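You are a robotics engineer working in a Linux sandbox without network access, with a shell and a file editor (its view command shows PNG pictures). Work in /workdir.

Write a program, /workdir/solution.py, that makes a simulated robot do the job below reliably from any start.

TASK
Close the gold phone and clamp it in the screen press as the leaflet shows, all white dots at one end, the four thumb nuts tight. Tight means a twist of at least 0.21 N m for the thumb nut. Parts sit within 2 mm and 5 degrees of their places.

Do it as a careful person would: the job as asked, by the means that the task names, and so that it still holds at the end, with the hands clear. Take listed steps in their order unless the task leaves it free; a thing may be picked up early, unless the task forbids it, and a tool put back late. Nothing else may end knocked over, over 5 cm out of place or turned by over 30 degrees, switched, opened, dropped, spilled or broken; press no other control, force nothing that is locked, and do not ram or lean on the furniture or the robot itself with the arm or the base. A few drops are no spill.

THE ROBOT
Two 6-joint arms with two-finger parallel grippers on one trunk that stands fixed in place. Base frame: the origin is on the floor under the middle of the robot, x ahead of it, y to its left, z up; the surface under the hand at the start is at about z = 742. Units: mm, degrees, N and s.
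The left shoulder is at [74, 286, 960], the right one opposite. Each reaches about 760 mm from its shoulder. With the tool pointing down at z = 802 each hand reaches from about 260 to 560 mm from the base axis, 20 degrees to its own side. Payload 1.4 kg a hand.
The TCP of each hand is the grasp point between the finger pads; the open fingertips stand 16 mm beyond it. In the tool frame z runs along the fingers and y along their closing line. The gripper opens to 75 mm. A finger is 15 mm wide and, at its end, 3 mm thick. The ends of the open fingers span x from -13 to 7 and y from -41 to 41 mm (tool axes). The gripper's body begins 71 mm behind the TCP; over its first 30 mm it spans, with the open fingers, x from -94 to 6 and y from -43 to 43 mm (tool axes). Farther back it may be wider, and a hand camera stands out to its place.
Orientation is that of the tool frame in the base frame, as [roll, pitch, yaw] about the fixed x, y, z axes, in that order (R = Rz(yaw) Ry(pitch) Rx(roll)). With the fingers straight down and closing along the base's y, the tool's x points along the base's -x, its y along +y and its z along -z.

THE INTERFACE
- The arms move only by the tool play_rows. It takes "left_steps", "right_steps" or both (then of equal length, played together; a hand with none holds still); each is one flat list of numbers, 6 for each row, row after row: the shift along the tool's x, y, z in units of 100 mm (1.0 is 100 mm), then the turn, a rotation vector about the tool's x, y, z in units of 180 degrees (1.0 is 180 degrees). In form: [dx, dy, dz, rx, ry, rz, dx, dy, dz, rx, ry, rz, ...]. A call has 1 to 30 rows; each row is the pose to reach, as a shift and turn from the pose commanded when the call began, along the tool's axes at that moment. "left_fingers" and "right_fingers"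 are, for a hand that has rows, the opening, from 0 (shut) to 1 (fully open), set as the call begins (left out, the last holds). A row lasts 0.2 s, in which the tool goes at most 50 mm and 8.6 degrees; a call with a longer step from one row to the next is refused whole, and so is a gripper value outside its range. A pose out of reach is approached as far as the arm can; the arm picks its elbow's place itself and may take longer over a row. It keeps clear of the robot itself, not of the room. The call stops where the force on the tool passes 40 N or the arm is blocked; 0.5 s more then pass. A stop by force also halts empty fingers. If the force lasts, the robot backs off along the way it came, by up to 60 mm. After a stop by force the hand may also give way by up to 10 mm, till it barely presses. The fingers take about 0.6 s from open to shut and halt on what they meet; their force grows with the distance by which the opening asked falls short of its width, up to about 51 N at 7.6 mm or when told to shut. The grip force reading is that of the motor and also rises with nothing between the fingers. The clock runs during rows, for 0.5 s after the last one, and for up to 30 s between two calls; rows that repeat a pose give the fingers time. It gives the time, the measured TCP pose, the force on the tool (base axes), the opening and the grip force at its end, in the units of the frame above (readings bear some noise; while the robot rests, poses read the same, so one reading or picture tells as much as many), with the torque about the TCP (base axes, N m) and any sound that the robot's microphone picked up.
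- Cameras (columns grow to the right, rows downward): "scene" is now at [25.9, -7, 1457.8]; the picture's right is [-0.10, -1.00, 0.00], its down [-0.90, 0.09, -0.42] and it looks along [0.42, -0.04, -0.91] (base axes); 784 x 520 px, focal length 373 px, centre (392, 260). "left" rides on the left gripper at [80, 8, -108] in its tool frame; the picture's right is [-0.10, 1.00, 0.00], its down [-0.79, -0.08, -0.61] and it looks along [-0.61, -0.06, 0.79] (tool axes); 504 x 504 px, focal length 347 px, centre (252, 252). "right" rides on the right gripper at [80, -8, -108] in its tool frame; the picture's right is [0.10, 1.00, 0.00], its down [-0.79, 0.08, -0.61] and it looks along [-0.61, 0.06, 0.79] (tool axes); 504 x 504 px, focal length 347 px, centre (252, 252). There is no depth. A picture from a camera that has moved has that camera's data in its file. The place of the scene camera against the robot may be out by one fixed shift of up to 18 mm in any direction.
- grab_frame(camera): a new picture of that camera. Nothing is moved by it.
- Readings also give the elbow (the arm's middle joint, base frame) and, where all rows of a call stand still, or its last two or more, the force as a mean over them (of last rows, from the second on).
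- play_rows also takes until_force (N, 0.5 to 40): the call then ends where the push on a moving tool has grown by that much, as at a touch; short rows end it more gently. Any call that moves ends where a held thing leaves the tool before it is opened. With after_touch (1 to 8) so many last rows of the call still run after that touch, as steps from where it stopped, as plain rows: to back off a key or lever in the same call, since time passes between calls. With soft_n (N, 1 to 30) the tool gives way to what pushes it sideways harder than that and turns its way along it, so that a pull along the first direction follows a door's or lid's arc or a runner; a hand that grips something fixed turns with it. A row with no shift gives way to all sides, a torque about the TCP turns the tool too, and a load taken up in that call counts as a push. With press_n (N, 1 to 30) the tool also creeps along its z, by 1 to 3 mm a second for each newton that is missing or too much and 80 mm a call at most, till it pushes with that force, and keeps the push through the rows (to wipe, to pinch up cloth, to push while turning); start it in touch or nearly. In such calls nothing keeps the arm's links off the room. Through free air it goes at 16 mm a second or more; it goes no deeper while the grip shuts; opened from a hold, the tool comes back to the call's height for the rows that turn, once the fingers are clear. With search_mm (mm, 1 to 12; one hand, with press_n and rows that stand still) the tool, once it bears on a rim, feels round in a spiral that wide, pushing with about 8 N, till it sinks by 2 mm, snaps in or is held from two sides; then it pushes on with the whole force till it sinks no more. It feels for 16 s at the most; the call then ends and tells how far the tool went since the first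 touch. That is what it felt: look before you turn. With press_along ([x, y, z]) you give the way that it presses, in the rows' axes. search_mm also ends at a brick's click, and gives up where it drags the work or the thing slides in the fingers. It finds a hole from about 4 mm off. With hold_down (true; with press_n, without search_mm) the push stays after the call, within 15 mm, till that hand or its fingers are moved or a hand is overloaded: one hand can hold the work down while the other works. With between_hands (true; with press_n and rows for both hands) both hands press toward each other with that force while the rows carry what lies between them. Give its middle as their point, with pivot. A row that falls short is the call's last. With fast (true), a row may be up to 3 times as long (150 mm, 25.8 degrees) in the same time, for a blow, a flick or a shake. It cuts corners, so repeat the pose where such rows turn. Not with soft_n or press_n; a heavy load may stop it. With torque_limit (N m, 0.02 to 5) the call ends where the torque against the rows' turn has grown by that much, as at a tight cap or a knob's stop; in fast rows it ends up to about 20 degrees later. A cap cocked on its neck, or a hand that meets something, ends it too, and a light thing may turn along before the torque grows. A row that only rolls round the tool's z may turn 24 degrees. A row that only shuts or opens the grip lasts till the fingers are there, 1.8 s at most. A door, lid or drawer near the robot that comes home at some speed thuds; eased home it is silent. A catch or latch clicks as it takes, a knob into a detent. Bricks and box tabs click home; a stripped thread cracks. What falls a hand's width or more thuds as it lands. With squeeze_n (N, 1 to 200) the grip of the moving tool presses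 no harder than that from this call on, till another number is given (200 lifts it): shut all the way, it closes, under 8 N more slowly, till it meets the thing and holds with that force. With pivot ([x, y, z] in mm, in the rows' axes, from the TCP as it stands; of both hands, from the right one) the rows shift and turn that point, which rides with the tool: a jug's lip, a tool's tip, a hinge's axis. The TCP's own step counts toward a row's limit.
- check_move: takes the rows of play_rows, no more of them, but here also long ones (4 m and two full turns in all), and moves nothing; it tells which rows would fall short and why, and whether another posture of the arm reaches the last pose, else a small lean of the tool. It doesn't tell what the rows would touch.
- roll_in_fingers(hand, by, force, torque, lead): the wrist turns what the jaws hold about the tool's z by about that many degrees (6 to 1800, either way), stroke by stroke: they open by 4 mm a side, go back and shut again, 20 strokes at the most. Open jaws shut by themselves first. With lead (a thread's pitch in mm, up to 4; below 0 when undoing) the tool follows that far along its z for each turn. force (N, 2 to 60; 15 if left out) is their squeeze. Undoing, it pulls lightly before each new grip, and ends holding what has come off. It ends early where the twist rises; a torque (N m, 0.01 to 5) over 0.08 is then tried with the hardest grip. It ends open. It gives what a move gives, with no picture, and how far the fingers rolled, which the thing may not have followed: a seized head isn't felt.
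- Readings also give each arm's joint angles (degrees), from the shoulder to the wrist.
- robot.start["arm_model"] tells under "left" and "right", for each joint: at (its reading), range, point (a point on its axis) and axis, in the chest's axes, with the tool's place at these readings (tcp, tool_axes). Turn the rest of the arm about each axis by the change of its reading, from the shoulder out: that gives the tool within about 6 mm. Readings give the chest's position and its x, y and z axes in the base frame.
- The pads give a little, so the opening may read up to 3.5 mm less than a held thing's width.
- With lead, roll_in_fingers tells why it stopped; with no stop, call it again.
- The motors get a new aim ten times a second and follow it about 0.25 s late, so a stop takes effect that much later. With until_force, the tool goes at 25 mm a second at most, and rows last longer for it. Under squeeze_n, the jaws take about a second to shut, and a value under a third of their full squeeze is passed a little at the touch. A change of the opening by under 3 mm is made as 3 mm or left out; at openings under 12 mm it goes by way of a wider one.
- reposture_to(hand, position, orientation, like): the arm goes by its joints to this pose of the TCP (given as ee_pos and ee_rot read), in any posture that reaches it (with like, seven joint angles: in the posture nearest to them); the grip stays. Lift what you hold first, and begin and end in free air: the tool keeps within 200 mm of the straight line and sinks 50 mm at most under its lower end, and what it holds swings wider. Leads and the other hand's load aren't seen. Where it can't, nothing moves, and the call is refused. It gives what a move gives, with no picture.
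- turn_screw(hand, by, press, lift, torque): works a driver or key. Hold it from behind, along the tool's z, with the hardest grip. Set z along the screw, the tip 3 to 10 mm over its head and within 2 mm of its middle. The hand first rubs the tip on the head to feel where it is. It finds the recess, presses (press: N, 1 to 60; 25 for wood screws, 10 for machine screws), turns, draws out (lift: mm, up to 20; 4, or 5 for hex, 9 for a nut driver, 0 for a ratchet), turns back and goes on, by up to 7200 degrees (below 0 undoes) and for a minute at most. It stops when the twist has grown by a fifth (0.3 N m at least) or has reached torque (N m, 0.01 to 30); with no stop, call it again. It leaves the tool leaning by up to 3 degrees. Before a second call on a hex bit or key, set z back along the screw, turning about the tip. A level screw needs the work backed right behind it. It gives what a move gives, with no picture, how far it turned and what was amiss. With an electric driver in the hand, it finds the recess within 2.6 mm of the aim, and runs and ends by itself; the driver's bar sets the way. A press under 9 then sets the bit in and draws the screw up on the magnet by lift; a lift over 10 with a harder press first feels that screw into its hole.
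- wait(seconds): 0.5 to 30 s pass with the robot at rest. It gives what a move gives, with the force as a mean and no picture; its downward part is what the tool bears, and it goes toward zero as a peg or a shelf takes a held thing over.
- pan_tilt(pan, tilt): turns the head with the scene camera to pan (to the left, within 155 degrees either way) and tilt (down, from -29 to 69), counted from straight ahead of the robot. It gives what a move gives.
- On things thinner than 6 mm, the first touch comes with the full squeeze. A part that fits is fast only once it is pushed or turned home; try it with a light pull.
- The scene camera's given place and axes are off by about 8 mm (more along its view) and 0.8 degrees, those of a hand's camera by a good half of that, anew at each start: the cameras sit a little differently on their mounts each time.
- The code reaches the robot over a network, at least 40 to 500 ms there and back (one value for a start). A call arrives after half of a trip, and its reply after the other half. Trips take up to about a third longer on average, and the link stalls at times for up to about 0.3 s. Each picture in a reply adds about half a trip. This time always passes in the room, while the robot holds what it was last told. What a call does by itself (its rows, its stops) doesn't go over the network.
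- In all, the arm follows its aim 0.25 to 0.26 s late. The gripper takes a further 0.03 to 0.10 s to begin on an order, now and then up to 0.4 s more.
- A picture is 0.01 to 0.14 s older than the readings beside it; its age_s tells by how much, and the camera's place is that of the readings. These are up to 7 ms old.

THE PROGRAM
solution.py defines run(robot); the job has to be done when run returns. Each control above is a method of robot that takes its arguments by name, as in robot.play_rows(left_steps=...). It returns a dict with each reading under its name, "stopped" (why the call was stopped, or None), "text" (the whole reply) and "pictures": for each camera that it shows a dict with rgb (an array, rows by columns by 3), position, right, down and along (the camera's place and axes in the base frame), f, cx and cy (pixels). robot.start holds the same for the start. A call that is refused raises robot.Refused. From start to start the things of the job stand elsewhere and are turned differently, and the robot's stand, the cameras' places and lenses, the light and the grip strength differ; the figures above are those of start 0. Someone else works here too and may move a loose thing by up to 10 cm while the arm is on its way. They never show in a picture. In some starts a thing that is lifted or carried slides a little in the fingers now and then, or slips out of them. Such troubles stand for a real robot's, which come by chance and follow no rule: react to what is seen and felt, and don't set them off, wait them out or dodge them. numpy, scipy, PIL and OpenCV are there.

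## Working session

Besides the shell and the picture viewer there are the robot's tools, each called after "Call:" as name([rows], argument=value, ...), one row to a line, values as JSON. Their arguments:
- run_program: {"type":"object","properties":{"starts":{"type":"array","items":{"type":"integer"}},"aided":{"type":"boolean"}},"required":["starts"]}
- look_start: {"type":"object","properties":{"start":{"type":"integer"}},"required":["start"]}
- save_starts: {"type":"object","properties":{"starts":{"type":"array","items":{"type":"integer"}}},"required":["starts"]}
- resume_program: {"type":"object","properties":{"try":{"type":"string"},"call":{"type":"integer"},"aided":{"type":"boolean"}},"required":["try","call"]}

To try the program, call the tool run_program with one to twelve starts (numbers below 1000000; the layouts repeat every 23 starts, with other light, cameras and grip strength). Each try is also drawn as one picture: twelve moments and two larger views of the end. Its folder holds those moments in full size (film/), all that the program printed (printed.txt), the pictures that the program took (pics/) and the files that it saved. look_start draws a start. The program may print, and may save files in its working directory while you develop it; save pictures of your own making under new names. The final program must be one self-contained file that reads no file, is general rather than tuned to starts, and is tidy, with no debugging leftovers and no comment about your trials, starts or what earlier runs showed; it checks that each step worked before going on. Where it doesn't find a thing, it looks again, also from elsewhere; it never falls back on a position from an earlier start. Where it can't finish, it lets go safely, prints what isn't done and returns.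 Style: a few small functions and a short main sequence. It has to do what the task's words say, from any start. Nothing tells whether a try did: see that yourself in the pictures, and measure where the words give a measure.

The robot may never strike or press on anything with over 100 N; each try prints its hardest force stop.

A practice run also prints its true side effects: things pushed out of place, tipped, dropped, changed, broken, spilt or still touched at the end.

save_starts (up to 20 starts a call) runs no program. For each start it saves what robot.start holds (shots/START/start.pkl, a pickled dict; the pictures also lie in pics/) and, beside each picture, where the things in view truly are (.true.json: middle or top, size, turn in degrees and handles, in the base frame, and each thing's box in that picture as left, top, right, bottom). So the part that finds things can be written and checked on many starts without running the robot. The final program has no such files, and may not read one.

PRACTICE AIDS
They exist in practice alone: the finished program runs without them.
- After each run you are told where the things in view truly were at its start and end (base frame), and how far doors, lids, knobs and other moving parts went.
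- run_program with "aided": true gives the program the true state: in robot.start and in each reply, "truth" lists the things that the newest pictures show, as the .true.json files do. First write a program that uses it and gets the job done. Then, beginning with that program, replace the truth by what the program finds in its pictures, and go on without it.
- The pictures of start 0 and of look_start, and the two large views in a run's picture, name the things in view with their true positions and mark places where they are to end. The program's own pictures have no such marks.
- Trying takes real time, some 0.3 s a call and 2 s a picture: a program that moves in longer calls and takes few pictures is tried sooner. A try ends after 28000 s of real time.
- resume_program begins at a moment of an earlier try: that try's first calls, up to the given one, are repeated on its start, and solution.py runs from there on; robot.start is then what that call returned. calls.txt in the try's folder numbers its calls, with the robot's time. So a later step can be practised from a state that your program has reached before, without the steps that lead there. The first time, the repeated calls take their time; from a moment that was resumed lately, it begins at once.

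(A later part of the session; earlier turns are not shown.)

```bash
cd /workdir && cat s/j_nuts.py s/z_main.py s/i_parts.py
```

```text
# ---------------------------------------------------------------- thumb nuts

PITCH, THREAD_START, NEARLY_HOME = 1.25, 48.5, 6 * 360 - 15
NUT_OPENING, NUT_CORNERS, STROKE_STEP = 42.0, 26.0, 7.5
TIGHT = 0.48


def plan_strokes(bench, nut, spans):
    """The arm and its holds round a nut, clockwise, that make the longest and easiest stroke of these."""
    options = []
    for arm, lean in itertools.product(bench.arms, (8.0, 16.0, 24.0, 32.0)):
        azimuths = bearing_of(arm.side, nut.pose[:3, 3]) - heading(nut.pose) - STROKE_STEP * np.arange(-15, 16)
        holds = leaning_holds(0.0, 5.0, azimuths, lean)
        cost = strain(arm, obstacles(bench, arm, nut), nut.pose @ holds, NUT_OPENING, 10) + 0.3 * is_parked(arm)
        options += [((1 + cost[a:a + count + 1].mean() + lean / 60) / count, arm, holds[a:a + count + 1])
                    for count in np.int64(np.divide(spans, STROKE_STEP)) for a in range(len(cost) - count)]
    cost, arm, holds = min(options, key=lambda option: option[0])
    dev_log("strokes", cost, arm.side, len(holds), 180 - tilt(holds[0]))  #DEV
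    if not np.isfinite(cost):
        raise Trouble("a nut cannot be reached")
    return arm, holds


def reach_nut(bench, arm, nut, hold):
    park(bench, arm.other)
    if abs(arm.opening - NUT_OPENING) > 3:
        arm.grip(NUT_OPENING)
    travel(bench, arm, raised(arm, nut.pose @ hold, LIFT))
    bench.base.doubt((1, 1, 0, 0, 0, 1))
    bench.look(arm, nut)
    check_press(bench)
    arm.steer(nut.pose @ hold, 2, 1.5)


def wind(nut, degrees):
    nut.wound += degrees
    nut.local = nut.local @ shift(z=-PITCH * degrees / 360)


def turned_since(arm, start):
    return (10 - heading(arm.tool.pose @ inv(start))) % 360 - 10


def stroke(arm, nut, degrees):
    """Grips a nut lightly and turns it clockwise; the first stroke presses it onto the thread."""
    start, (swing, press) = arm.tool.pose, (23, 1) if nut.wound else (12, 3)
    angles = np.linspace(0, -degrees - 1, int(degrees / swing) + 2)[1:]
    path = arm.solve(shift(z=-press) @ nut.pose @ turn(Z, angles) @ hold_of(arm, nut))
    try:
        arm.follow(np.clip(path, JOINT_LOW, JOINT_HIGH), 60, swing + 1, **arm.fingers_to(0, 20))
    finally:
        wind(nut, turned_since(arm, start) * is_holding(arm, nut))
        dev_log("stroke", degrees, nut.wound, arm.opening, arm.twist, arm.miss(arm.frames(path[-1])[-1]), dev_truth(arm.robot, nut))  #DEV
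    if not is_holding(arm, nut):
        raise Trouble("a nut was not gripped")


def swing_back(arm, nut, holds):
    path = arm.solve(shift(z=1) @ nut.pose @ holds[::3])
    arm.follow(path[path[:, 5] < max(arm.joints[5] - 5, path[1, 5])][::-1], 60, 24, **arm.fingers_to(NUT_OPENING))
    arm.steer(nut.pose @ holds[0], 2.5, 2)


def check_height(bench, arm, nut):
    """Takes back counted turns which a nut is seen not to have made."""
    nut.forget(1.0, (0.1, 0.1, 1.5, 0.1, 0.1, 0.1))
    bench.look(arm, nut)
    behind = nut.error[2, 3]
    dev_log("  behind", behind, nut.match)  #DEV
    nut.forget(1.0, (0.1, 0.1, 0.3, 0.1, 0.1, 0.1))
    if behind > 1.5:
        wind(nut, -min(nut.wound, (behind - 0.7) * 360 / PITCH))


def run_down(bench, nut):
    """Winds a nut down until it is nearly home. Any farther, and it would tilt the plate."""
    arm, holds = plan_strokes(bench, nut, (45, 90, 135, 180, 225))
    reach_nut(bench, arm, nut, holds[0])
    for _ in range(60):
        stroke(arm, nut, np.clip(NEARLY_HOME - nut.wound, 5, STROKE_STEP * (len(holds) - 1)))
        if nut.wound > NEARLY_HOME - 12:
            check_height(bench, arm, nut)
        if nut.wound > NEARLY_HOME - 12:
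            withdraw(arm, **arm.fingers_to(NUT_OPENING))
            return True
        swing_back(arm, nut, holds)
    raise Trouble("a nut does not run down")


def grip_flats(arm, nut, holds):
    """Takes the hardest grip, a little farther round if the fingers met the nut's corners."""
    arm.grip(0)
    if arm.opening > NUT_CORNERS:
        arm.follow([arm.solve(nut.pose @ holds[3])], **arm.fingers_to(NUT_OPENING))
        arm.grip(0)
    if not is_holding(arm, nut):
        raise Trouble("a nut was not gripped")


def tighten(bench, nut, most):
    """Turns a nut in small steps until the wrist feels it tight, by `most` degrees at most. Tells how far."""
    arm, holds = plan_strokes(bench, nut, (45, max(45, most + 30)))
    reach_nut(bench, arm, nut, holds[0])
    grip_flats(arm, nut, holds)
    start, hold, angle = arm.tool.pose, hold_of(arm, nut), 0.0
    while arm.twist < TIGHT and angle < min(most, STROKE_STEP * (len(holds) - 4)):
        angle += 0.6 + 5 * (TIGHT - max(arm.twist, 0))
        arm.play([arm.solve(nut.pose @ turn(Z, -angle) @ hold)])
        dev_log("  twist", arm.twist, heading(arm.tool.pose), arm.opening, arm.robot.last[arm.side + "_finger_force"], dev_truth(arm.robot, nut))  #DEV
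    turned = turned_since(arm, start)
    dev_log("tightened", turned, arm.twist, arm.opening)  #DEV
    withdraw(arm, **arm.fingers_to(NUT_OPENING))
    dev_mark(bench, "tight")  #DEV
    return max(turned, 1.0)


def fit_nut(bench, nut, stud):
    bring(bench, nut, bench.base, (*stud, THREAD_START), 7)
    nut.hang(bench.base, shift(*stud, THREAD_START), (0.1, 0.1, 0.3, 0.1, 0.1, 0.1))
    persist(bench, bench.base, lambda _: run_down(bench, nut), 4)
    dev_mark(bench, "run down")  #DEV


def tighten_all(bench, nuts):
    """Tightens the nuts crosswise, a little at a time, until a whole round finds each one tight."""
    for most in (15, 22.5, 30, 45, 60, 60, 60, 60):
        if max(persist(bench, bench.base, lambda _: tighten(bench, nut, most), 4) for nut in nuts) < 6:
            return
    raise Trouble("the nuts do not stay tight")


# ---------------------------------------------------------------- the job

def get_ready(bench):
    fold_arms(bench)
    survey(bench, [bench.mat, *bench.parts])
    for arm in bench.arms[::-1]:
        calibrate(bench, arm)
    bench.rails.hang(bench.room, levelled(bench.parts[KINDS.index("screen")].pose, SURFACE), EXACT)
    dev_mark(bench, "calibrated")  #DEV


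def leaflet(bench):
    """The steps in their order. Each part gets the heading of the base, which puts all white dots at one end."""
    base, plate, pad, second_pad, screen, phone, battery, *nuts, board = bench.parts
    return [("finding the parts", get_ready),
            ("first pad", bring, pad, base, (0, 0, 16.5), 8),
            ("phone", bring, phone, base, (0, 0, 21.7), 3),
            ("board", bring, board, phone, (*BOARD_POCKET, 1.3), 1.5),
            ("battery", bring, battery, phone, (*BATTERY_POCKET, 1.3), 1.5),
            ("screen", bring, screen, phone, (0, 0, 6.3), 1),
            ("second pad", bring, second_pad, phone, (0, 0, 9.3), 0),
            ("plate", bring, plate, base, (0, 0, 35.3), 20),
            *[("a nut", fit_nut, nut, stud) for nut, stud in zip(nuts, STUDS[[0, 2, 1, 3]])],
            ("tightening the nuts", tighten_all, nuts)]


def stand_clear(bench):
    for arm in bench.arms:
        try:
            if any(part.parent is arm.tool for part in bench.parts) or arm.tool.pose[2, 3] < SURFACE + 80:
                free_hand(bench, arm)
            park(bench, arm)
        except (Trouble, bench.robot.Refused) as trouble:
            print(f"The {arm.side} hand is not clear: {trouble}.")


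def run(robot):
    robot = DevRobot(robot)  #DEV
    bench = Bench(robot)
    steps = leaflet(bench)
    dev_resume(bench, steps)  #DEV
    for done, (_, action, *details) in enumerate(steps):
        _DEV["left"] = len(steps) - done  #DEV
        try:
            action(bench, *details)
        except (Trouble, robot.Refused) as trouble:
            print(f"Stopped: {trouble}. Not done:", ", ".join(step[0] for step in steps[done:]))
            break
    stand_clear(bench)
    bench.overview(*HEAD_POSES[0])  #DEV
    dev_mark(bench, "end")  #DEV


# ---------------------------------------------------------------- moving parts

SQUEEZE = {"plate": 35.0, "nut": 20.0}
WEIGHT = {"plate": 2.5}
AWKWARD, VANTAGE = 3.0, 100.0
HELD = (0.7, 0.7, 0.2, 0.5, 0.5, 1.5)
SLIDING = (0.3, 0.3, 0.2, 0.7, 0.7, 0.7)
NUDGED = (0.4, 0.4, 0.0, 0.0, 0.0, 0.3)
LET_GO = (0.7, 0.7, 0.5, 1, 1, 1)


def hold_of(arm, part):
    return inv(part.pose) @ arm.tool.pose


def is_holding(arm, part):
    return -5 < arm.opening - width_in(part, hold_of(arm, part)) < 2


def misfit(part, place):
    """How far a part's corners are beside their places, and how far above."""
    corners = part.shape.grid(2, 2, 0) * (part.kind != "nut")
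    off = apply(inv(place.pose) @ part.pose, corners) - corners
    dev_log("  misfit", part.kind, to_twist(inv(place.pose) @ part.pose), part.match)  #DEV
    return np.abs(off[:, :2]).max(), off[:, 2].max()


def sight(bench, arm, part):
    """Looks at a part from above, and seeks it near by if it fits poorly. It must not have moved much."""
    expected = part.pose
    part.doubt((3, 3, 0, 0, 0, 3))
    view = bench.look(arm, part)
    if part.match < SURE_MATCH and part.parent is bench.room and view.camera.pose[2, 3] > SURFACE + VANTAGE:
        bench.find(view, part, expected[:3, 3], 130, strayed=True)
    change = to_twist(inv(expected) @ part.pose)
    if part.match < GOOD_MATCH - 0.1 or norm(change[:3]) > 15 or abs(change[5]) > 15:
        raise Trouble(f"the {part.kind} is not where it was")


def approach(bench, arm, part, hold, opening):
    """Brings the fingers, opened so far, from above to a pose on a part."""
    park(bench, arm.other)
    arm.grip(opening)
    for height in (VANTAGE, LIFT):
        travel(bench, arm, raised(arm, part.pose @ hold, height))
        sight(bench, arm, part)
    arm.steer(shift(z=2) @ part.pose @ hold, 1.3, 2.5, tries=6)
    arm.steer(shift(z=-0.7) @ part.pose @ hold, 3, 0.9, tries=5)
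    dev_log("  pick miss", arm.miss(part.pose @ hold))  #DEV


def pick(bench, arm, part, hold):
    approach(bench, arm, part, hold, width_in(part, hold) + (14 if part.parent is bench.room else 6))
    arm.grip(0, SQUEEZE.get(part.kind, 17.0))
    dev_log("  grip", part.kind, width_in(part, hold), arm.opening)  #DEV
    if not is_holding(arm, part):
        raise Trouble(f"the {part.kind} was not gripped")
    off = to_twist(inv(arm.tool.pose) @ part.pose @ hold)
    part.hang(arm.tool, from_twist(off * (1, 0, 1, 1, 1, part.kind in ROUND_WIDTH)) @ inv(hold), HELD)
    arm.weight = WEIGHT.get(part.kind, 0.3)
    bench.look(arm, part)
    dev_log("  held", to_twist(inv(hold) @ hold_of(arm, part)), part.match)  #DEV
    withdraw(arm)


def push(bench, part):
    """Pushes a part that is hard to hold with the shut fingertips, and finds it again."""
    arm, start, move = plan_push(bench, part)
    approach(bench, arm, part, start, 0)
    arm.follow(arm.solve(shift(*np.outer(move, (0.25, 0.5, 0.75, 1, 0.9))) @ part.pose @ start), pace=5)
    withdraw(arm)
    survey(bench, [part], strayed=True)
    dev_mark(bench, "pushed")  #DEV


def check_press(bench):
    if bench.base.seen > WELL_SEEN and bench.base.match < 0.3:
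        raise Trouble("the press is not where it was")


def watch(bench, arm, part):
    """Looks at the part in the hand, which may have slid, and at what it may have nudged."""
    if not is_holding(arm, part):
        raise Trouble(f"the {part.kind} has slipped out")
    part.doubt(SLIDING)
    for other in bench.parts:
        other.doubt(NUDGED if other is not part else EXACT)
    bench.look(arm, part)
    if bench.place.rests_on(bench.base):
        check_press(bench)


def lower(bench, arm, part, entry, slack):
    """Lowers a held part onto its place, past guides of height `entry`, until it is seen to sit there."""
    def over(height):
        return bench.place.pose @ shift(z=height) @ hold_of(arm, part)

    travel(bench, arm, raised(arm, over(entry), LIFT), part)
    watch(bench, arm, part)
    for leeway in (1.0, 1.1, 1.3, 1.6):
        arm.steer(over(entry + 4), 2.5 * slack, 2.5)
        watch(bench, arm, part)
        arm.steer(over(entry + 2), 0.6 * slack, 1.2 * slack, tries=8)
        if entry > 4:
            arm.steer(over(entry - 3), slack, 2, tries=4)
        arm.steer(over(-0.8), 2 * slack, 0.5 + 0.5 * slack, tries=5)
        watch(bench, arm, part)
        beside, above = misfit(part, bench.place)
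        if beside < leeway * slack * (0.9 + 0.4 * (entry > 2)) and above < leeway * (slack + 0.06 * entry):
            return
    raise Trouble(f"the {part.kind} does not go down")


def let_go(arm):
    arm.weight = 0.0
    arm.follow([arm.solve(shift(z=8) @ arm.tool.pose)], pace=2.5, **arm.fingers_to(arm.opening + 6))
    withdraw(arm, LIFT - 8)


def put(bench, arm, part, parent, place, entry):
    """Puts the part in the hand down at a place on a parent."""
    aside = parent is bench.room
    bench.place.hang(parent, place, EXACT)
    lower(bench, arm, part, *((0, 2.5) if aside else (entry, 1.0)))
    part.hand_over(parent, LET_GO)
    if aside:
        bench.lay(part, levelled(part.pose, place[2, 3]))
    let_go(arm)


def set_aside(bench, arm, part):
    spots = free_spots(bench, part, 300)
    cost = strain(arm, obstacles(bench, arm, part), spots @ hold_of(arm, part), arm.opening + 14)
    if not np.isfinite(cost).any():
        raise Trouble(f"there is no room for the {part.kind}")
    put(bench, arm, part, bench.room, spots[cost.argmin()], 0)


def free_hand(bench, arm):
    """Empties a hand and lifts it clear. What it holds is set aside; what it has lost is taken to lie under it."""
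    arm.rest()
    for part in bench.parts:
        if part.parent is arm.tool and is_holding(arm, part):
            withdraw(arm)
            return set_aside(bench, arm, part)
        if part.parent is arm.tool:
            bench.lay(part, resting(part.shape, part.pose, bench.supports(part)))
            part.match = 0.0
    let_go(arm)


def recover(bench, part):
    """Frees the hands, and seeks the part at work and the press if they were not seen where they should be."""
    for arm in bench.arms:
        if not is_parked(arm):
            free_hand(bench, arm)
    lost = [thing for thing in (bench.base, part) if thing.match < GOOD_MATCH and (thing is part or thing.seen > WELL_SEEN)]
    if lost:
        survey(bench, lost, strayed=True)


def persist(bench, part, step, tries=10):
    """Repeats a step, which is told how often it has been tried, until it gives a result."""
    trouble = None
    for count in range(tries):
        try:
            if trouble:
                recover(bench, part)
            trouble = None
            if result := step(count):
                return result
        except Trouble as error:
            trouble = error
            dev_log("TROUBLE", trouble)  #DEV
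            dev_mark(bench, "trouble")  #DEV
    raise trouble or Trouble(f"the {part.kind} is not in its place")


def bring(bench, part, parent, offset, entry):
    """Brings a part to its place on a parent, by way of free spots where the arms need that."""
    places = shift(*offset) @ turn(Z, np.arange(0, 360, max(30, SYMMETRY.get(part.kind, 360))))

    def step(count):
        if part.parent is bench.room and efforts(bench, part, part.pose[None], 10).min() > AWKWARD + count:
            return push(bench, part)
        arm, hold, target, place = plan_transfer(bench, part, parent, places)
        pick(bench, arm, part, hold)
        put(bench, arm, part, target, place, entry)
        if target is not parent:
            return False
        bench.look(arm, part)
        beside, above = misfit(part, bench.place)
        dev_mark(bench, part.kind)  #DEV
        return part.match > GOOD_MATCH - 0.04 * count and max(beside - 1.7, above - 1.3 - 0.06 * entry) < 0.15 * count

    persist(bench, part, step)
```

```bash
cd /workdir && cat s/e_arm.py s/f_bench.py s/h_skills.py
```

```text
# ---------------------------------------------------------------- arms

FRICTION = np.array([0.28, 1.0, 0.6, 0.7, 0.62, 0.5])
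JOINT_SIGMAS = (1.0, 1.5, 2.0, 3.5, 3.5, 3.5)
SLACK = (0.6, 0.6, 0.6, 0.15, 0.15, 0.15)
PARKED = {"left": (35.0, -16.0, 104.0, 92.0, 0.0, 0.0), "right": (30.0, -33.0, 108.0, 93.0, 0.0, 0.0)}
STIFFNESS = np.array([24.4, 24.4, 24.4, 3.0, 3.0, 3.0])
IDLE = FRICTION * 0.3
ROUGHNESS = (0.12, 0.1, 0.2, 0.1, 0.06, 0.03)
HEED = np.array([1, 1, 0.5, 0.4, 0.4, 0.8])
FULL_OPENING, LEAST_BEND = 75.0, 18.0


def camera_pose(picture):
    u, _, v = np.linalg.svd(np.stack([picture["right"], picture["down"], picture["along"]], 1))
    return from_axes(u @ v, picture["position"])


class Arm:
    """One arm: its readings, its learnt errors and its basic moves."""

    def __init__(self, robot, side, room):
        self.robot, self.side, self.links, self.other = robot, side, [], None
        joint_sigmas = [(0.3, 0.3, 0.3, *(0.1 + sigma * np.eye(3)[axis])) for axis, sigma in zip(AXES, JOINT_SIGMAS)]
        for sigma in ((6, 6, 6, 0.7, 0.7, 0.7), *joint_sigmas, SLACK):
            self.links.append(Node(room.belief, (self.links or [room])[-1], np.eye(4), sigma))
        self.tool = self.links[-1]
        self.tool.shape = PALM
        self.fingers = [Node(room.belief, self.tool, np.eye(4), (0.1, 0.15, 0.1, 0.1, 0.1, 0.1), FINGERS[way])
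                        for way in (1, -1)]
        self.read(robot.start)
        mount = inv(self.measured) @ camera_pose(robot.start["pictures"][side])
        self.camera = Node(room.belief, self.tool, mount, (3, 3, 5, 0.4, 0.4, 0.4))
        self.command, self.pictured, self.weight = self.measured, self.joints, 0.0

    def read(self, reply):
        axes = Rotation.from_euler("xyz", reply[self.side + "_ee_rot"], degrees=True).as_matrix()
        self.measured = from_axes(axes, reply[self.side + "_ee_pos"])
        self.joints = joints_for(self.side, self.measured)
        self.opening = reply[self.side + "_gripper_width"]
        self.twist = reply[self.side + "_torque"][2]
        for link, step in zip(self.links, self.steps(self.joints)):
            link.local = step
        for node, way in zip(self.fingers, (1, -1)):
            node.local = shift(y=way * self.opening / 2)

    @property
    def aim(self):
        return joints_for(self.side, self.command)

    @property
    def offsets(self):
        return np.array([to_twist(link.error)[3 + axis] for link, axis in zip(self.links[1:], AXES)])

    def steps(self, joints):
        """The steps from link to link. Near full stretch, the errors of the joints cost some reach."""
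        stretch = 1 / np.sin(np.radians(np.maximum(joints[..., 2], LEAST_BEND) / 2))
        return link_steps(self.side, joints, FOREARM - 0.0073 * (stretch * self.offsets[1:4].sum()) ** 2)

    def frames(self, joints):
        """Where the links truly are at these joint readings."""
        steps = [step @ link.error for step, link in zip(self.steps(joints), self.links)]
        return list(itertools.accumulate(steps, np.matmul))

    def solve(self, poses, rounds=6):
        """The joint readings at which the tool is truly at these poses."""
        nominal, offsets = poses, self.offsets
        for _ in range(rounds):
            joints = joints_for(self.side, nominal, LEAST_BEND + offsets[2])
            nominal = tool_pose(self.side, joints) @ inv(self.frames(joints - offsets)[-1]) @ poses
        return joints_for(self.side, nominal, LEAST_BEND + offsets[2]) - offsets

    def rest(self):
        self.read(self.robot.wait(seconds=0.5))

    def play(self, path, **options):
        """Plays joint angles as rows. Tells why it stopped early, if it did."""
        poses = tool_pose(self.side, np.clip(path, JOINT_LOW - 3, JOINT_HIGH + 2))
        for first in range(0, len(poses), 30):
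            part = poses[first:first + 30]
            rows = np.array([to_twist(step) for step in inv(self.command) @ part]) / np.repeat((100, 180), 3)
            reply = self.robot.play_rows(**{self.side + "_steps": rows.ravel().tolist()}, **options)
            self.read(reply)
            self.command = part[-1]
            if reply["stopped"] or "out of reach" in reply["text"]:
                self.other.read(reply)
                self.command, self.other.command = self.measured, self.other.measured
                return reply["stopped"] or "out of reach"
        return None

    def spaced(self, waypoints, pace, swing=7.5):
        """Fills in joint angles so that the tool goes at most `pace` mm and `swing` degrees a row."""
        path = []
        for a, b in zip(waypoints, waypoints[1:]):
            poses = tool_pose(self.side, np.linspace(a, b, 5))
            steps = 4 * np.array([to_twist(step) for step in inv(poses[:-1]) @ poses[1:]])
            count = int(max(norm(steps[:, :3], axis=1).max() / pace, norm(steps[:, 3:], axis=1).max() / swing)) + 1
            path += list(np.linspace(a, b, count + 1)[1:])

    def follow(self, waypoints, pace=35.0, swing=7.5, **options):
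        """Moves through joint angles, aiming ahead of each joint by most of what its friction holds it back."""
        path = self.spaced([self.joints, *waypoints], pace, swing)
        ahead = path + self.sag() + 0.7 * FRICTION * np.clip(np.diff([self.joints, *path], axis=0) / 0.1, -1, 1)
        fast = swing > 8
        rows = self.spaced([self.aim, *ahead], *((140, 25.5) if fast else (48, 8.4)))
        stop = self.play([self.aim, *rows] if "squeeze_n" in options else rows, fast=fast, **options)
        if stop and "torque" not in stop:
            raise Trouble(f"the {self.side} arm was stopped: {stop}")
        return not stop

    def miss(self, pose):
        """Shift and turn, in the room's axes, from where the tool truly is to a pose."""
        tool = self.tool.pose
        return np.r_[pose[:3, 3] - tool[:3, 3], to_twist(pose @ inv(tool))[3:]]

    def lever(self):
        """The tool's shift and turn for a degree of each joint."""
        return 10 * np.array([self.miss(pose) for pose in self.frames(self.joints + 0.1 * np.eye(6))[-1]]).T

    def sag(self):
        """How far the aim has to lead the joints to bear the weight in the hand."""
        return self.weight * self.lever()[2] / STIFFNESS

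    def ease(self, joints):
        stop = self.play(joints + np.outer((0.55, 0.2, 0), self.aim - joints))
        if stop:
            raise Trouble(f"the {self.side} arm was stopped: {stop}")

    def correction(self, miss):
        """Joint changes that make up for a miss with as few joints as will do, since each one sticks and slips."""
        used = combinations(*[(0, 1)] * 6).T
        levers, wanted = self.lever() * HEED[:, None] * used[:, None], (miss * HEED)[:, None]
        changes = np.linalg.solve(levers.swapaxes(1, 2) @ levers + 0.2 * np.eye(6), levers.swapaxes(1, 2) @ wanted)
        cost = ((levers @ changes - wanted) ** 2 + 0.2 * changes ** 2).sum((1, 2)) + used @ ROUGHNESS
        return changes[cost.argmin(), :, 0]

    def steer(self, pose, beside, above, tries=10):
        """Goes straight to a pose and corrects the aim until the readings agree, within these margins."""
        if norm(self.miss(pose)) > 7:
            self.follow([self.solve(pose)], pace=5)
        for _ in range(tries):
            miss = self.miss(pose)
            dev_log("    steer", miss)  #DEV
            if norm(np.delete(miss * HEED, Z)) < beside and abs(miss[Z]) < above:
                return
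            change, lag = self.correction(np.clip(miss, -4, 4)), self.aim - self.joints - self.sag()
            way = np.sign(change.round(6))
            lag = np.where(way, way * np.maximum(way * lag, 0.6 * FRICTION) + 0.8 * change, np.clip(lag, -IDLE, IDLE))
            self.ease(self.joints + self.sag() + np.clip(lag, -FRICTION - 1.2, FRICTION + 1.2))

    def fingers_to(self, opening, squeeze=200.0):
        return {self.side + "_fingers": min(1.0, opening / FULL_OPENING), "squeeze_n": squeeze}

    def grip(self, opening, squeeze=200.0):
        self.play([self.aim], **self.fingers_to(opening, squeeze))


# ---------------------------------------------------------------- the bench as the robot knows it

KINDS = ("base", "plate", "pad", "pad", "screen", "phone", "battery", "nut", "nut", "nut", "nut", "board")
LYING = (4, 4, 0.1, 0.1, 0.1, 5)
PERCHED = (4, 4, 1.5, 2.5, 2.5, 5)
EXACT = np.zeros(6)
LEAST_MERIT = {"nut": 1.15, "battery": 1.05, "board": 0.85, "phone": 0.75}


class Bench:
    """The robot, the mat and the parts, and the ways to look at them."""

    def __init__(self, robot):
        self.robot, self.belief = robot, Belief()
        self.room = Node(self.belief, None, np.eye(4), EXACT, DECK)
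        self.arms = [Arm(robot, side, self.room) for side in SHOULDER]
        self.arms[1].other, self.arms[0].other = self.arms
        self.head, self.place = (Node(self.belief, self.room, np.eye(4), EXACT) for _ in range(2))
        self.mat, self.rails, *self.parts = [Node(self.belief, self.room, shift(z=-SURFACE), EXACT, SHAPES[kind], kind)
                                             for kind in ("mat", "rails", *KINDS)]
        self.base, self.plate = self.parts[:2]

    def scenery(self):
        hands = [node for arm in self.arms for node in (arm.tool, *arm.fingers)]
        return [self.mat, self.room, *hands, *[thing for thing in (self.rails, *self.parts) if thing.pose[2, 3] > 0]]

    def picture(self, arm):
        """A view from a hand, taken once the arm has stopped swinging."""
        for _ in range(5):
            picture = self.robot.grab_frame(camera=arm.side)["pictures"][arm.side]
            swing = to_twist(inv(arm.measured @ arm.camera.local) @ camera_pose(picture))
            if norm(swing[:3]) < 2 and norm(swing[3:]) < 0.35:
                break
            dev_log("  swinging", swing)  #DEV
            arm.rest()
        travelled = norm((arm.joints - arm.pictured) * (1, 1, 0.5, 0.5, 0.5, 0.3))
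        arm.tool.forget(min(1.0, 0.1 + travelled / 40), SLACK)
        arm.pictured = arm.joints
        return View(picture, arm.camera)

    def overview(self, pan, down):
        self.robot.pan_tilt(pan=pan, tilt=down)
        self.robot.wait(seconds=0.5)
        picture = self.robot.grab_frame(camera="scene")["pictures"]["scene"]
        self.head.hang(self.room, camera_pose(picture), (12, 12, 15, 0.6, 0.6, 0.6))
        return View(picture, self.head)

    def track(self, view, schedule):
        """Fits all that is known to a view, and turns round the parts that show their mark at the other end."""
        things = self.scenery()
        wanted = [thing for thing in things if thing.kind != "robot" or thing.parent is view.camera.parent]
        align(view, things, wanted, schedule)
        for part in self.parts:
            marked = part.kind not in SYMMETRY and part.parent is self.room and view.camera is not self.head
            if marked and part.seen > WELL_SEEN and part.match > GOOD_MATCH and view.shows_reversed(things, part):
                dev_log("REVERSED", part.kind)  #DEV
                self.lay(part, part.pose @ turn(Z, 180.0))
                align(view, things, [part], NEAR)
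        dev_view(self, view)  #DEV

    def look(self, arm, part):
        """Updates the belief from a hand's view; with more doubt if the part at work or the press fits poorly."""
        view, before = self.picture(arm), self.belief.save()
        self.track(view, NEAR)
        matches = {thing: thing.match for thing in (part, self.base) if thing.seen > WELL_SEEN}
        if min(matches.values(), default=1) < SURE_MATCH:
            first = self.belief.save()
            self.belief.restore(before)
            arm.tool.doubt((3, 3, 3, 0.7, 0.7, 0.7))
            self.base.doubt((3, 3, 0, 0, 0, 3))
            part.doubt((4, 4, 1.5, 3, 3, 6))
            self.track(view, WIDE)
            dev_log("  second look", list(matches.values()), [thing.match for thing in matches])  #DEV
            if sum(thing.match - match for thing, match in matches.items()) < 0.08:
                self.belief.restore(first)
        return view

    def lay(self, part, pose):
        """Takes a part to lie at a pose: flat if that is all on the mat, else roughly so."""
        corners = apply(inv(self.mat.pose) @ pose, part.shape.grid(2, 2, 0))
        flat = part is self.mat or (np.abs(corners) < (*(self.mat.shape.half + 3), 1)).all()
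        part.hang(self.room, pose, LYING if flat else PERCHED)

    def on_bench(self, pose):
        x, y, _ = apply(inv(self.mat.pose), pose[:3, 3])
        return abs(x) < 210 and -320 < y < 290

    def supports(self, part):
        return [thing for thing in self.scenery() if thing.kind != "robot" and thing is not part and not thing.rests_on(part)]

    def settled(self, view, part, pose):
        """Where a part that is seen at this pose truly lies: farther along the line of sight, on what is there."""
        sight, supports = pose[:3, 3] - view.camera.pose[:3, 3], self.supports(part)
        for height in SURFACE + np.arange(40, -4, -3):
            rest = resting(part.shape, shift(*sight * (height - pose[2, 3]) / sight[2]) @ pose, supports)
            if rest[2, 3] > height - 1.5:
                break
        return rest

    def find(self, view, part, around, radius, strayed=False):
        """Seeks a part in a view, near a point at the height of its foot. One that has strayed may lie on others."""
        before = self.belief.save()
        ground = [thing for thing in self.scenery() if thing is not part and (thing is self.mat or thing.rests_on(part))]
        others = [thing for thing in self.scenery()
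                  if thing not in (part, *ground) and (not strayed or thing.kind in ("robot", part.kind))]
        part.hang(self.room, shift(*around) @ turn(Z, heading(part.pose)), LYING)
        guesses = [(likeness, pose) for likeness, pose in likely_poses(view, part, ground, others, radius, 12)
                   if (self.on_bench(pose) if ground else pose[:2, 0] @ pose[:2, 3] > 0)]
        guesses = [guess for guess in guesses[:3] if guess[0] > 0.7 * guesses[0][0]]
        guesses += [(likeness + 0.1, self.settled(view, part, pose)) for likeness, pose in guesses if strayed]
        best, chosen = LEAST_MERIT.get(part.kind, 0.9) + 0.1 * strayed, before
        for likeness, pose in guesses:
            self.lay(part, pose)
            align(view, self.scenery(), [part], NEAR if view.camera is not self.head or not ground else FINE)
            dev_log("find", part.kind, pose[:3, 3], heading(pose), part.match, part.seen, likeness)  #DEV
            if part.match + likeness > best and part.seen > WELL_SEEN:
                best, chosen = part.match + likeness, self.belief.save()
            self.belief.restore(before)
        self.belief.restore(chosen)
        return chosen is not before


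# ---------------------------------------------------------------- looking round

HEAD_POSES = ((10, 55), (20, 60), (0, 50))
WRIST_POSES = ((0, 0, 0, 140), (20, 20, 50, 110), (-10, -20, -50, 110), (25, -15, 0, 100))


def travel(bench, arm, goal, load=None, wanted_gap=22.0):
    """Takes an arm round the obstacles to these joint angles, gently at both ends."""
    speed = (35, 7.5) if load else (50, 14)
    path = np.vstack([arm.joints, arm.spaced([arm.joints, *route(bench, arm, np.array(goal), load, wanted_gap)], *speed)])
    setting_out, arriving = 0.6 * path[0] + 0.4 * path[1], path[-1] + np.outer((0.45, 0.15, 0), path[-2] - path[-1])
    arm.follow([setting_out, *path[1:-1], *arriving], *np.multiply(speed, 1.05))


def withdraw(arm, height=LIFT, **options):
    arm.follow([raised(arm, arm.tool.pose, height)], pace=10, **options)


def is_parked(arm):
    return np.abs(arm.joints - PARKED[arm.side]).max() < 5


def park(bench, arm):
    if not is_parked(arm):
        travel(bench, arm, PARKED[arm.side], wanted_gap=40)


def fold_arms(bench):
    """Takes the arms out of the head's view, drawing each in before it turns."""
    for arm in bench.arms:
        arm.follow([np.r_[arm.joints[0], PARKED[arm.side][1:]], np.array(PARKED[arm.side])])


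def hover(bench, arm, points, weights, wrist):
    """Takes a hand, with the wrist in a given pose, to where its camera shows most of some points."""
    lean, swing, roll, height = map(float, wrist)
    places = apply(bench.mat.pose, combinations(np.arange(-160, 120, 20), np.arange(-240, 200, 20), (height,)).T)
    poses = (shift(*places.T) @ turn(Z, bearing_of(arm.side, places))
             @ turn(Y, 180 - lean) @ turn(X, swing) @ turn(Z, roll))
    sights = apply(inv(poses @ arm.camera.local), points)
    off = norm(sights[..., :2] / np.maximum(sights[..., 2:], 1) - (0, -0.3), axis=-1)
    cost = 100 * strain(arm, obstacles(bench, arm, roomy=True), poses, FULL_OPENING, 70) - np.exp(-5 * off ** 2) @ weights
    park(bench, arm.other)
    if np.isfinite(cost.min()):
        travel(bench, arm, arm.solve(poses[cost.argmin()]), wanted_gap=50)


def views(bench, last_seen):
    """Views of the bench: from the head, then from the hands, first of where things were last seen."""
    for arm in bench.arms:
        park(bench, arm)
    for pan, down in HEAD_POSES:
        yield bench.overview(pan, down)
    for point in (*last_seen, *apply(bench.mat.pose, 0.6 * bench.mat.shape.grid(2, 3, 0))):
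        if point[2] > 0:
            arm = min(bench.arms, key=lambda one: abs(norm(point - SHOULDER[one.side]) - 450))
            hover(bench, arm, [point], [100], (15, 0, 0, 120))
            yield bench.picture(arm)


def survey(bench, missing, strayed=False):
    """Looks round until the missing things are found."""
    for view in views(bench, [thing.pose[:3, 3] for thing in missing]):
        if bench.mat not in missing:
            bench.track(view, NEAR if view.camera is bench.head else WIDE)
        elif not bench.find(view, bench.mat, (450, 100, SURFACE), 300):
            continue
        for part in bench.parts:
            if part not in missing and part.parent is bench.room and part.seen > WELL_SEEN and part.match < GOOD_MATCH:
                bench.find(view, part, part.pose[:3, 3], 130)
        height = {"screen": RAIL_HEIGHT * (not strayed)}
        missing = [part for part in bench.parts if part in missing
                   and not bench.find(view, part, apply(bench.mat.pose, (0, 0, height.get(part.kind, 0))), 370, strayed)]
        dev_view(bench, view)  #DEV
        if not missing:
            return
    raise Trouble("not found: " + ", ".join(thing.kind for thing in missing))


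def calibrate(bench, arm):
    """Looks at the parts with the wrist bent several ways, which teaches the arm's errors."""
    sizes = [norm(part.shape.half) for part in bench.parts]
    for wrist, opening in zip(WRIST_POSES, (FULL_OPENING, 25, 50, FULL_OPENING)):
        hover(bench, arm, [part.pose[:3, 3] for part in bench.parts], sizes, wrist)
        arm.grip(opening)
        view = bench.picture(arm)
        if wrist is WRIST_POSES[0]:
            align(view, [arm.tool, *arm.fingers], arm.fingers, NEAR)
        bench.track(view, WIDE)
```

```bash
cd /workdir && cat s/g_plan.py s/c_belief.py; cat ed.py lg.sh tw.sh fl.sh
```

```text
# ---------------------------------------------------------------- planning

FINGER_BALLS = np.array([(4, 1, 13, 3), (-3, 1, 13, 3), (3, 2, 3, 4), (-9, 2, 3, 4), (1, 4, -10, 6), (-19, 4, -10, 6),
                         (-2, 8, -28, 10), (-32, 10, -28, 11), (-5, 12, -50, 15), (-40, 12, -50, 15),
                         (-78, 5, -55, 17)], float)
HAND_BALLS = np.array([*[(x, y, -80, 23) for x in (-12, -76) for y in (-27, 27)], (-44, 0, -115, 36),
                       (88, 0, -120, 24), (45, 0, -100, 15)], float)
ARM_BALLS = {3: np.array([(-30, 0, z, 45) for z in (60, 130, 200)], float),
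             4: np.array([(0, 0, 0, 50), (0, 0, 74, 42), (-62, 0, 74, 45), (-50, 0, 25, 40)], float)}
TIP_HEIGHT = {"screen": -0.7, "plate": 8.0, "nut": 4.0}
ROUND_WIDTH = {"plate": 27.5, "nut": 28.0}
LIFT, MOST_FOLD, DETOUR = 32.0, 204.0, 1.5


def block(pose, low, high):
    """An obstacle box, as the pose that maps the room into it and its half size."""
    low, high = np.array(low, float), np.array(high, float)
    return inv(pose @ shift(*(low + high) / 2)), (high - low) / 2


def balls(arm, joints, opening, load=None):
    """Centres and radii of the balls that cover an arm and the part in its hand."""
    frames = arm.frames(joints)
    hand = [(FINGER_BALLS + (0, opening / 2, 0, 0)) * (1, way, 1, 1) for way in (1, -1)] + [HAND_BALLS]
    if load:
        hand.append(np.c_[apply(inv(arm.tool.pose) @ load.pose, load.shape.grid(5, 3, 2)), np.full(15, 3)])
    groups = {**ARM_BALLS, 7: np.vstack(hand)}
    return (np.concatenate([apply(frames[link], group[:, :3]) for link, group in groups.items()], -2),
            np.concatenate([group[:, 3] for group in groups.values()]))


def part_blocks(bench, skip, roomy):
    """The press and the loose parts. `roomy` fills the space between the studs."""
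    base = bench.base.pose
    blocks = [block(base, (-90, -61, 0), (90, 61, STUD_TOP if roomy else 8)),
              *[block(base @ shift(*stud), (-4, -4, 0), (4, 4, STUD_TOP - 8)) for stud in STUDS],
              *[block(base @ shift(*corner * (57, 24)), (-10, -10, 0), (10, 10, GUIDE_TOP)) for corner in CORNERS
                if skip and skip.kind in ("pad", "phone")]]
    blocks += [block(bench.rails.pose, rail.corners.min(0), rail.corners.max(0)) for rail in bench.rails.shape.solids]
    for part in bench.parts[1:]:
        if part is not skip and (part.parent is bench.room or part.kind in ROUND_WIDTH):
            corners = np.vstack([solid.corners for solid in part.shape.solids])
            bodies = [solid.corners for solid in part.shape.solids[:2]] if part.kind == "plate" else [corners]
            blocks += [block(part.pose, body.min(0) - (0, 0, 10), body.max(0) - (0, 0, 2.5)) for body in bodies]
    return blocks


def obstacles(bench, arm, skip=None, roomy=False):
    """Bench, wall, leaflet, the robot's deck, the other arm and the parts."""
    mat, other = bench.mat.pose, arm.other
    centres, radii = balls(other, np.array(PARKED[other.side]), FULL_OPENING)
    return [block(mat, (-205, -330, -99), (500, 900, -7)), block(mat, (-205, 300, -9), (200, 900, 25)),
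            block(mat, (-900, -600, -99), (900, -319, 900)),
            block(mat @ shift(x=180) @ turn(Y, 27), (0, -330, 0), (200, 900, 300)),
            block(np.eye(4), (-200, -440, 850), (160, 440, 900)),
            block(np.eye(4), (centres - radii[:, None]).min(0), (centres + radii[:, None]).max(0)),
            *part_blocks(bench, skip, roomy)]


def clearance(blocks, centres, radii):
    least = np.full(centres.shape[:-2], np.inf)
    for into, half in blocks:
        beyond = np.abs(apply(into, centres)) - half
        distance = norm(np.maximum(beyond, 0), axis=-1) + np.minimum(beyond.max(-1), 0)
        least = np.minimum(least, (distance - radii).min(-1))
    return least


def strain(arm, blocks, poses, opening, wanted_gap=6.0):
    """How awkward each tool pose is; infinite where the arm cannot be there."""
    joints = arm.solve(poses, 3)
    margin = np.minimum(joints - JOINT_LOW, JOINT_HIGH - joints)
    cost = (np.maximum(0, 1 - margin / (8, 8, 8, 8, 30, 8)) ** 2).sum(-1) + (joints[..., 4] / 70) ** 2
    cost += (np.maximum(0, 55 - joints[..., 2]) / 45) ** 2
    gap, possible = np.full(cost.shape, -1.0), (margin > 0).all(-1)
    gap[possible] = clearance(blocks, *balls(arm, joints[possible], opening))
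    return np.where(gap > 0, cost + 2 * np.maximum(0, 1 - gap / wanted_gap) ** 2, np.inf)


def raised(arm, pose, height):
    """Joint angles over a pose; where the arm is too short for that, it swings up from the shoulder."""
    joints = arm.solve(shift(z=height) @ pose)
    if (joints > JOINT_LOW - 1).all() and (joints < JOINT_HIGH + 1).all():
        return joints
    reach = norm(pose[:2, 3] - SHOULDER[arm.side][:2]) - CRANK
    return arm.solve(pose) - (0, np.degrees(height / reach), 0, 0, 0, 0)


def route(bench, arm, goal, load=None, wanted_gap=22.0):
    """Joint angles that lead to a goal, with the hand lifted and drawn in as far as the obstacles need."""
    share = np.linspace(0, 1, 25)
    rise, fold, ramp, delay = combinations((0, 3, 6, 10, 15, 22, 32, 45), (0, 0.7, 1.3, 1.9), (0.17, 0.5), (0, 0.15))
    ahead = np.clip((share - delay[:, None]) / (1 - 2 * delay[:, None]), 0, 1)
    bulge = np.minimum(1, np.minimum(share, 1 - share) / ramp[:, None]) * rise[:, None]
    lift = np.outer(fold, (0, 0, 1, -1, 0, 0)) + (0, -1, 0, 1, 0, 0)
    paths = arm.joints + ahead[..., None] * (goal - arm.joints) + bulge[..., None] * lift[:, None]
    paths = np.clip(paths, JOINT_LOW - 2, JOINT_HIGH + 1)
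    paths[..., 3] = np.minimum(paths[..., 3], MOST_FOLD - paths[..., 2])
    centres, radii = balls(arm, paths, arm.opening, load)
    gap = clearance(obstacles(bench, arm, load, roomy=True), centres, radii)
    steps = norm(np.diff(centres, axis=1), axis=-1).max(-1)
    cost = (steps * (1 + 30 * np.maximum(0, 1 - np.minimum(gap[:, 1:], gap[:, :-1]) / wanted_gap) ** 2)).sum(1)
    best = cost.argmin()
    dev_log("route", rise[best], fold[best], gap[best].min(), gap[best, [0, -1]])  #DEV
    if gap[best].min() < min(0, gap[best, 0], gap[best, -1]) - 2:
        raise Trouble(f"the {arm.side} arm has no free way")
    bends = norm(np.diff(paths[best], 2, axis=0), axis=1) > 1e-6
    return [*paths[best, 1:-1][bends], goal]


def leaning_holds(offset, height, azimuth, lean):
    """Tool poses whose lowest fingertip corner is at a height, leaning away from the camera."""
    tip = np.where(lean > 0, 7, -5) * np.sin(np.radians(lean))
    return shift(offset, 0, height + tip) @ turn(Z, azimuth) @ turn(Y, 180.0 - lean) @ shift(z=-16)


def holds_on(part):
    """Tool poses, in a part's frame, that hold it across its width, and how poor a hold each one is."""
    step = {"nut": 15, "plate": 30, "board": 90}.get(part.kind, 180)
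    spare = part.shape.half[0] - 14
    offsets = np.linspace(-spare, spare, 7) if step == 180 else (0,)
    offset, azimuth, lean = combinations(offsets, np.arange(0, 360, step), np.arange(-24, 49, 8))
    height = 1.5 if (part.kind, part.parent.kind) == ("screen", "phone") else TIP_HEIGHT.get(part.kind, 0.0)
    blind = np.cos(np.radians(azimuth)) ** 2 * (part.kind == "plate")
    return leaning_holds(offset, height, azimuth, lean), (offset / 50) ** 2 + ((lean - 4) / 30) ** 2 + blind


def width_in(part, hold):
    """A part's width between the fingers."""
    return ROUND_WIDTH.get(part.kind) or 2 * part.shape.half[np.abs(hold[:2, 1]).argmax()]


def free_spots(bench, part, count=90):
    """Poses on the mat with room round the part."""
    x, y, angle = combinations(np.arange(-160, 161, 16), np.arange(-260, 261, 20), np.arange(0, 360, 15))
    spots = shift(x, y, 0) @ turn(Z, angle)
    outline = part.shape.grid(9, 5, 1)
    spots = bench.mat.pose @ spots[(np.abs(apply(spots, outline))[..., :2] < bench.mat.shape.half - 4).all((1, 2))]
    spots = np.random.default_rng(len(spots)).permutation(spots)[:5000]
    gap = clearance(part_blocks(bench, part, roomy=True), apply(spots, outline), 0)
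    return spots[np.argsort(-np.minimum(gap, 22), kind="stable")[:min(count, (gap > 8).sum())]]


def efforts(bench, part, poses, spare):
    """How awkward it is to hold a part, by pose, arm and hold, with the fingers open by `spare` more than it needs."""
    holds, poor = holds_on(part)
    width = max(width_in(part, hold) for hold in holds)
    return np.stack([strain(arm, obstacles(bench, arm, part), poses[:, None] @ holds, width + spare)
                     for arm in bench.arms], 1) + poor / 2


def plan_transfer(bench, part, parent, places):
    """Arm, hold, parent and place for the next move of a part: one of its places, or a spot for a better hold."""
    taking = efforts(bench, part, part.pose[None], 10)
    placing = efforts(bench, part, parent.pose @ places, 4) * (1 if part.kind == "nut" else 3)
    stops, costs = places, taking + placing
    if costs.min() > taking.min() + placing.min() + DETOUR or not np.isfinite(costs.min()):
        spots = free_spots(bench, part)
        there = efforts(bench, part, spots, 14)
        onward = np.minimum((there + placing.min(0)).min((1, 2)), there.min((1, 2)) + placing.min() + 3 * DETOUR)
        stops, costs = np.vstack([stops, spots]), np.vstack([costs, taking + there + onward[:, None, None] + DETOUR])
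    if not np.isfinite(costs.min()):
        raise Trouble(f"the {part.kind} cannot be brought to its place")
    stop, arm, hold = np.unravel_index(costs.argmin(), costs.shape)
    holds = holds_on(part)[0]  #DEV
    dev_log("plan", part.kind, bench.arms[arm].side, "direct" if stop < len(places) else "via", "off %.0f az %.0f lean %.0f" % (holds[hold][0, 3], heading(holds[hold]), 180 - tilt(holds[hold])), taking.min(), placing.min(), costs.min(), bench.arms[arm].solve(part.pose @ holds[hold]).round(), bench.arms[arm].solve((parent.pose if stop < len(places) else np.eye(4)) @ stops[stop] @ holds[hold]).round())  #DEV
    return bench.arms[arm], holds_on(part)[0][hold], parent if stop < len(places) else bench.room, stops[stop]


def pushes_on(part):
    """Points just outside a part's outline, the shifts of a fingertip from there, and where each leaves the part."""
    side, along, slant, length = combinations((0, 90, 180, 270), (-0.7, 0, 0.7), (-30, 0, 30), (25, 45))
    outward, sideways = np.moveaxis(turn(Z, side)[:, :3, :2], -1, 0)
    level = levelled(part.pose, part.pose[2, 3] - 2)
    points = apply(level, (outward + along[:, None] * sideways) * (*part.shape.half, 0))
    ways = -(level @ turn(Z, side + slant))[:, :3, 0]
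    levers, moves = points - level[:3, 3], ways * length[:, None]
    spin = np.cross(levers, moves)[:, 2] / ((levers ** 2).sum(1) + 0.35 * (part.shape.half ** 2).sum())
    ends = shift(*(points + moves).T) @ turn(Z, np.degrees(spin)) @ shift(*-points.T) @ part.pose
    return points - 12 * ways, moves + 10 * ways, ends


def pointing(bearing):
    """Poses of the shut hand, leaning out along about this bearing, with its lowest corner at the origin."""
    azimuth, lean, roll = combinations((-15, 0, 15), (15, 35, 48, 55, 62), (-90, -50, 0, 50, 90))
    hands = turn(Z, bearing + azimuth) @ turn(Y, 180 - lean) @ turn(Z, roll)
    tips = apply(hands, combinations((7, -5), (2, -2), (16,)).T)
    return shift(*-tips[np.arange(len(tips)), tips[..., 2].argmin(1)].T) @ hands


def plan_push(bench, part):
    """Arm, starting pose in the part's frame and shift of a push that makes a part easier to hold."""
    starts, moves, ends = pushes_on(part)
    reach = np.min([norm(ends[:, :3, 3] - shoulder, axis=1) for shoulder in SHOULDER.values()], 0)
    later = np.minimum(efforts(bench, part, ends, 10).min((1, 2)), 6) + reach / 25
    later += np.maximum(0, 4 - clearance(obstacles(bench, bench.arms[0], part), apply(ends, part.shape.grid(9, 5, 1)), 0)) / 3
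    options = []
    for arm in bench.arms:
        hands = shift(*starts.T)[:, None] @ pointing(bearing_of(arm.side, part.pose[:3, 3]))
        riding_up = np.minimum(0, (hands[..., :3, 2] * moves[:, None]).sum(-1)) / norm(moves, axis=1)[:, None]
        cost = (strain(arm, obstacles(bench, arm), hands, 0) + later[:, None] + 4 * riding_up ** 2
                + strain(arm, obstacles(bench, arm, part), shift(*moves.T)[:, None] @ hands, 0))
        push, hand = np.unravel_index(cost.argmin(), cost.shape)
        options.append((cost.min(), arm, inv(part.pose) @ hands[push, hand], moves[push]))
        dev_log("push", part.kind, arm.side, cost.min(), later[push], apply(inv(part.pose), starts[push]), moves[push], heading(ends[push]), 180 - tilt(hands[push, hand]), arm.solve(hands[push, hand]).round(), riding_up[push, hand])  #DEV
    cost, *plan = min(options, key=lambda option: option[0])
    if not np.isfinite(cost):
        raise Trouble(f"the {part.kind} cannot be reached")
    return plan


# ---------------------------------------------------------------- belief

class Node:
    """A frame that hangs on a parent frame; `error` is what the pictures have taught about it."""

    def __init__(self, belief, parent, local, sigma, shape=None, kind="robot"):
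        self.belief, self.shape, self.kind = belief, shape, kind
        self.rows = slice(len(belief.cov), len(belief.cov) + 6)
        belief.nodes.append(self)
        belief.cov = np.pad(belief.cov, (0, 6))
        self.seen = self.match = self.wound = 0.0
        self.hang(parent, local, sigma)

    @property
    def pose(self):
        own = self.local @ self.error
        return self.parent.pose @ own if self.parent else own

    def rests_on(self, other):
        return bool(self.parent) and (self.parent is other or self.parent.rests_on(other))

    def hang(self, parent, local, sigma):
        self.parent, self.local, self.error = parent, local, np.eye(4)
        self.forget(1.0, sigma)

    def hand_over(self, parent, sigma):
        self.hang(parent, inv(parent.pose) @ self.pose, sigma)

    def forget(self, share, sigma):
        """Lets a share of what was learnt fade back to zero, give or take `sigma`."""
        kept = np.sqrt(1 - share)
        self.error = from_twist(kept * to_twist(self.error))
        self.belief.cov[self.rows] *= kept
        self.belief.cov[:, self.rows] *= kept
        self.doubt(np.sqrt(share) * np.array(sigma))

    def doubt(self, sigma):
        self.belief.cov[self.rows, self.rows] += np.diag(np.square(sigma))

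    def jacobian(self, frame):
        """How all errors move this node, as a twist in `frame`."""
        result, back, node = np.zeros((6, len(self.belief.cov))), inv(frame), self
        while node:
            pose = back @ node.pose
            result[:, node.rows] = np.kron(np.eye(2), pose[:3, :3])
            result[:3, node.rows][:, 3:] = np.radians(np.cross(pose[:3, 3], pose[:3, :3].T).T)
            node = node.parent
        return result


class Belief:
    """All frames and the joint covariance of their errors."""

    def __init__(self):
        self.nodes, self.cov = [], np.zeros((0, 0))

    def save(self):
        return self.cov.copy(), [dict(vars(node)) for node in self.nodes]

    def restore(self, saved):
        self.cov = saved[0].copy()
        for node, state in zip(self.nodes, saved[1]):
            vars(node).update(state)

    def nudge(self, change):
        for node in self.nodes:
            node.error = node.error @ from_twist(change[node.rows])
def sub(f,a,b):
    import glob
    f=glob.glob('/workdir/s/'+f+'_*')[0] if len(f)==1 else f
    s=open(f).read(); assert s.count(a)==1,(f,a,s.count(a)); open(f,'w').write(s.replace(a,b))
def func(f,name,text):
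    """replace a def (any indent) by text"""
    import glob,re
    f=glob.glob('/workdir/s/'+f+'_*')[0] if len(f)==1 else f
    L=open(f).read().split('\n'); I=[i for i,l in enumerate(L) if re.match(r'\s*(def|class) '+name+r'[(:]',l)]; assert len(I)==1,(name,I)
    i=I[0]; ind=len(L[i])-len(L[i].lstrip()); j=i+1
    while j<len(L) and (not L[j].strip() or len(L[j])-len(L[j].lstrip())>ind): j+=1
    while not L[j-1].strip(): j-=1
    if not text:
        while j<len(L)-1 and not L[j].strip(): j+=1
    open(f,'w').write('\n'.join(L[:i]+(text.strip('\n').split('\n') if text else [])+L[j:]))
#!/bin/bash
# lg.sh run [from to] : short log
grep -v "steer\|route\| pic \|twist\|stroke \| gap \|pick miss\|  grip\|find " /workdir/runs/$1/log.txt | sed 's/np.float64(\([0-9.]\{1,4\}\)[0-9e-]*)/\1/g; s/  */ /g' | awk -v a=${2:-0} -v b=${3:-99999} '{n=substr($1,2)+0; if(n>=a&&n<=b)print}' | cut -c1-${W:-150}
#!/bin/bash
# tw.sh run a b : compact view of the tightening
W=200 ./fl.sh $1 $2 $3 | sed 's/\.0\b//g; s/\[\([0-9]*\) [0-9]*s\]/\1/' | awk '/ twist /{printf "%s/%s ", $3,$9; next} / stroke /{s=$0; sub(/\[.*\] true yaw/,"y",s); printf "\n%s  :: ", s; next} /tightened|TROUBLE|strokes/{printf "\n%s", $0}'; echo
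#!/bin/bash
sed 's/np.float64(\([0-9.]\{1,4\}\)[0-9e-]*)/\1/g; s/  */ /g' /workdir/runs/$1/log.txt | awk -v a=${2:-0} -v b=${3:-99999} '{n=substr($1,2)+0; if(n>=a&&n<=b)print}' | cut -c1-${W:-160}
```

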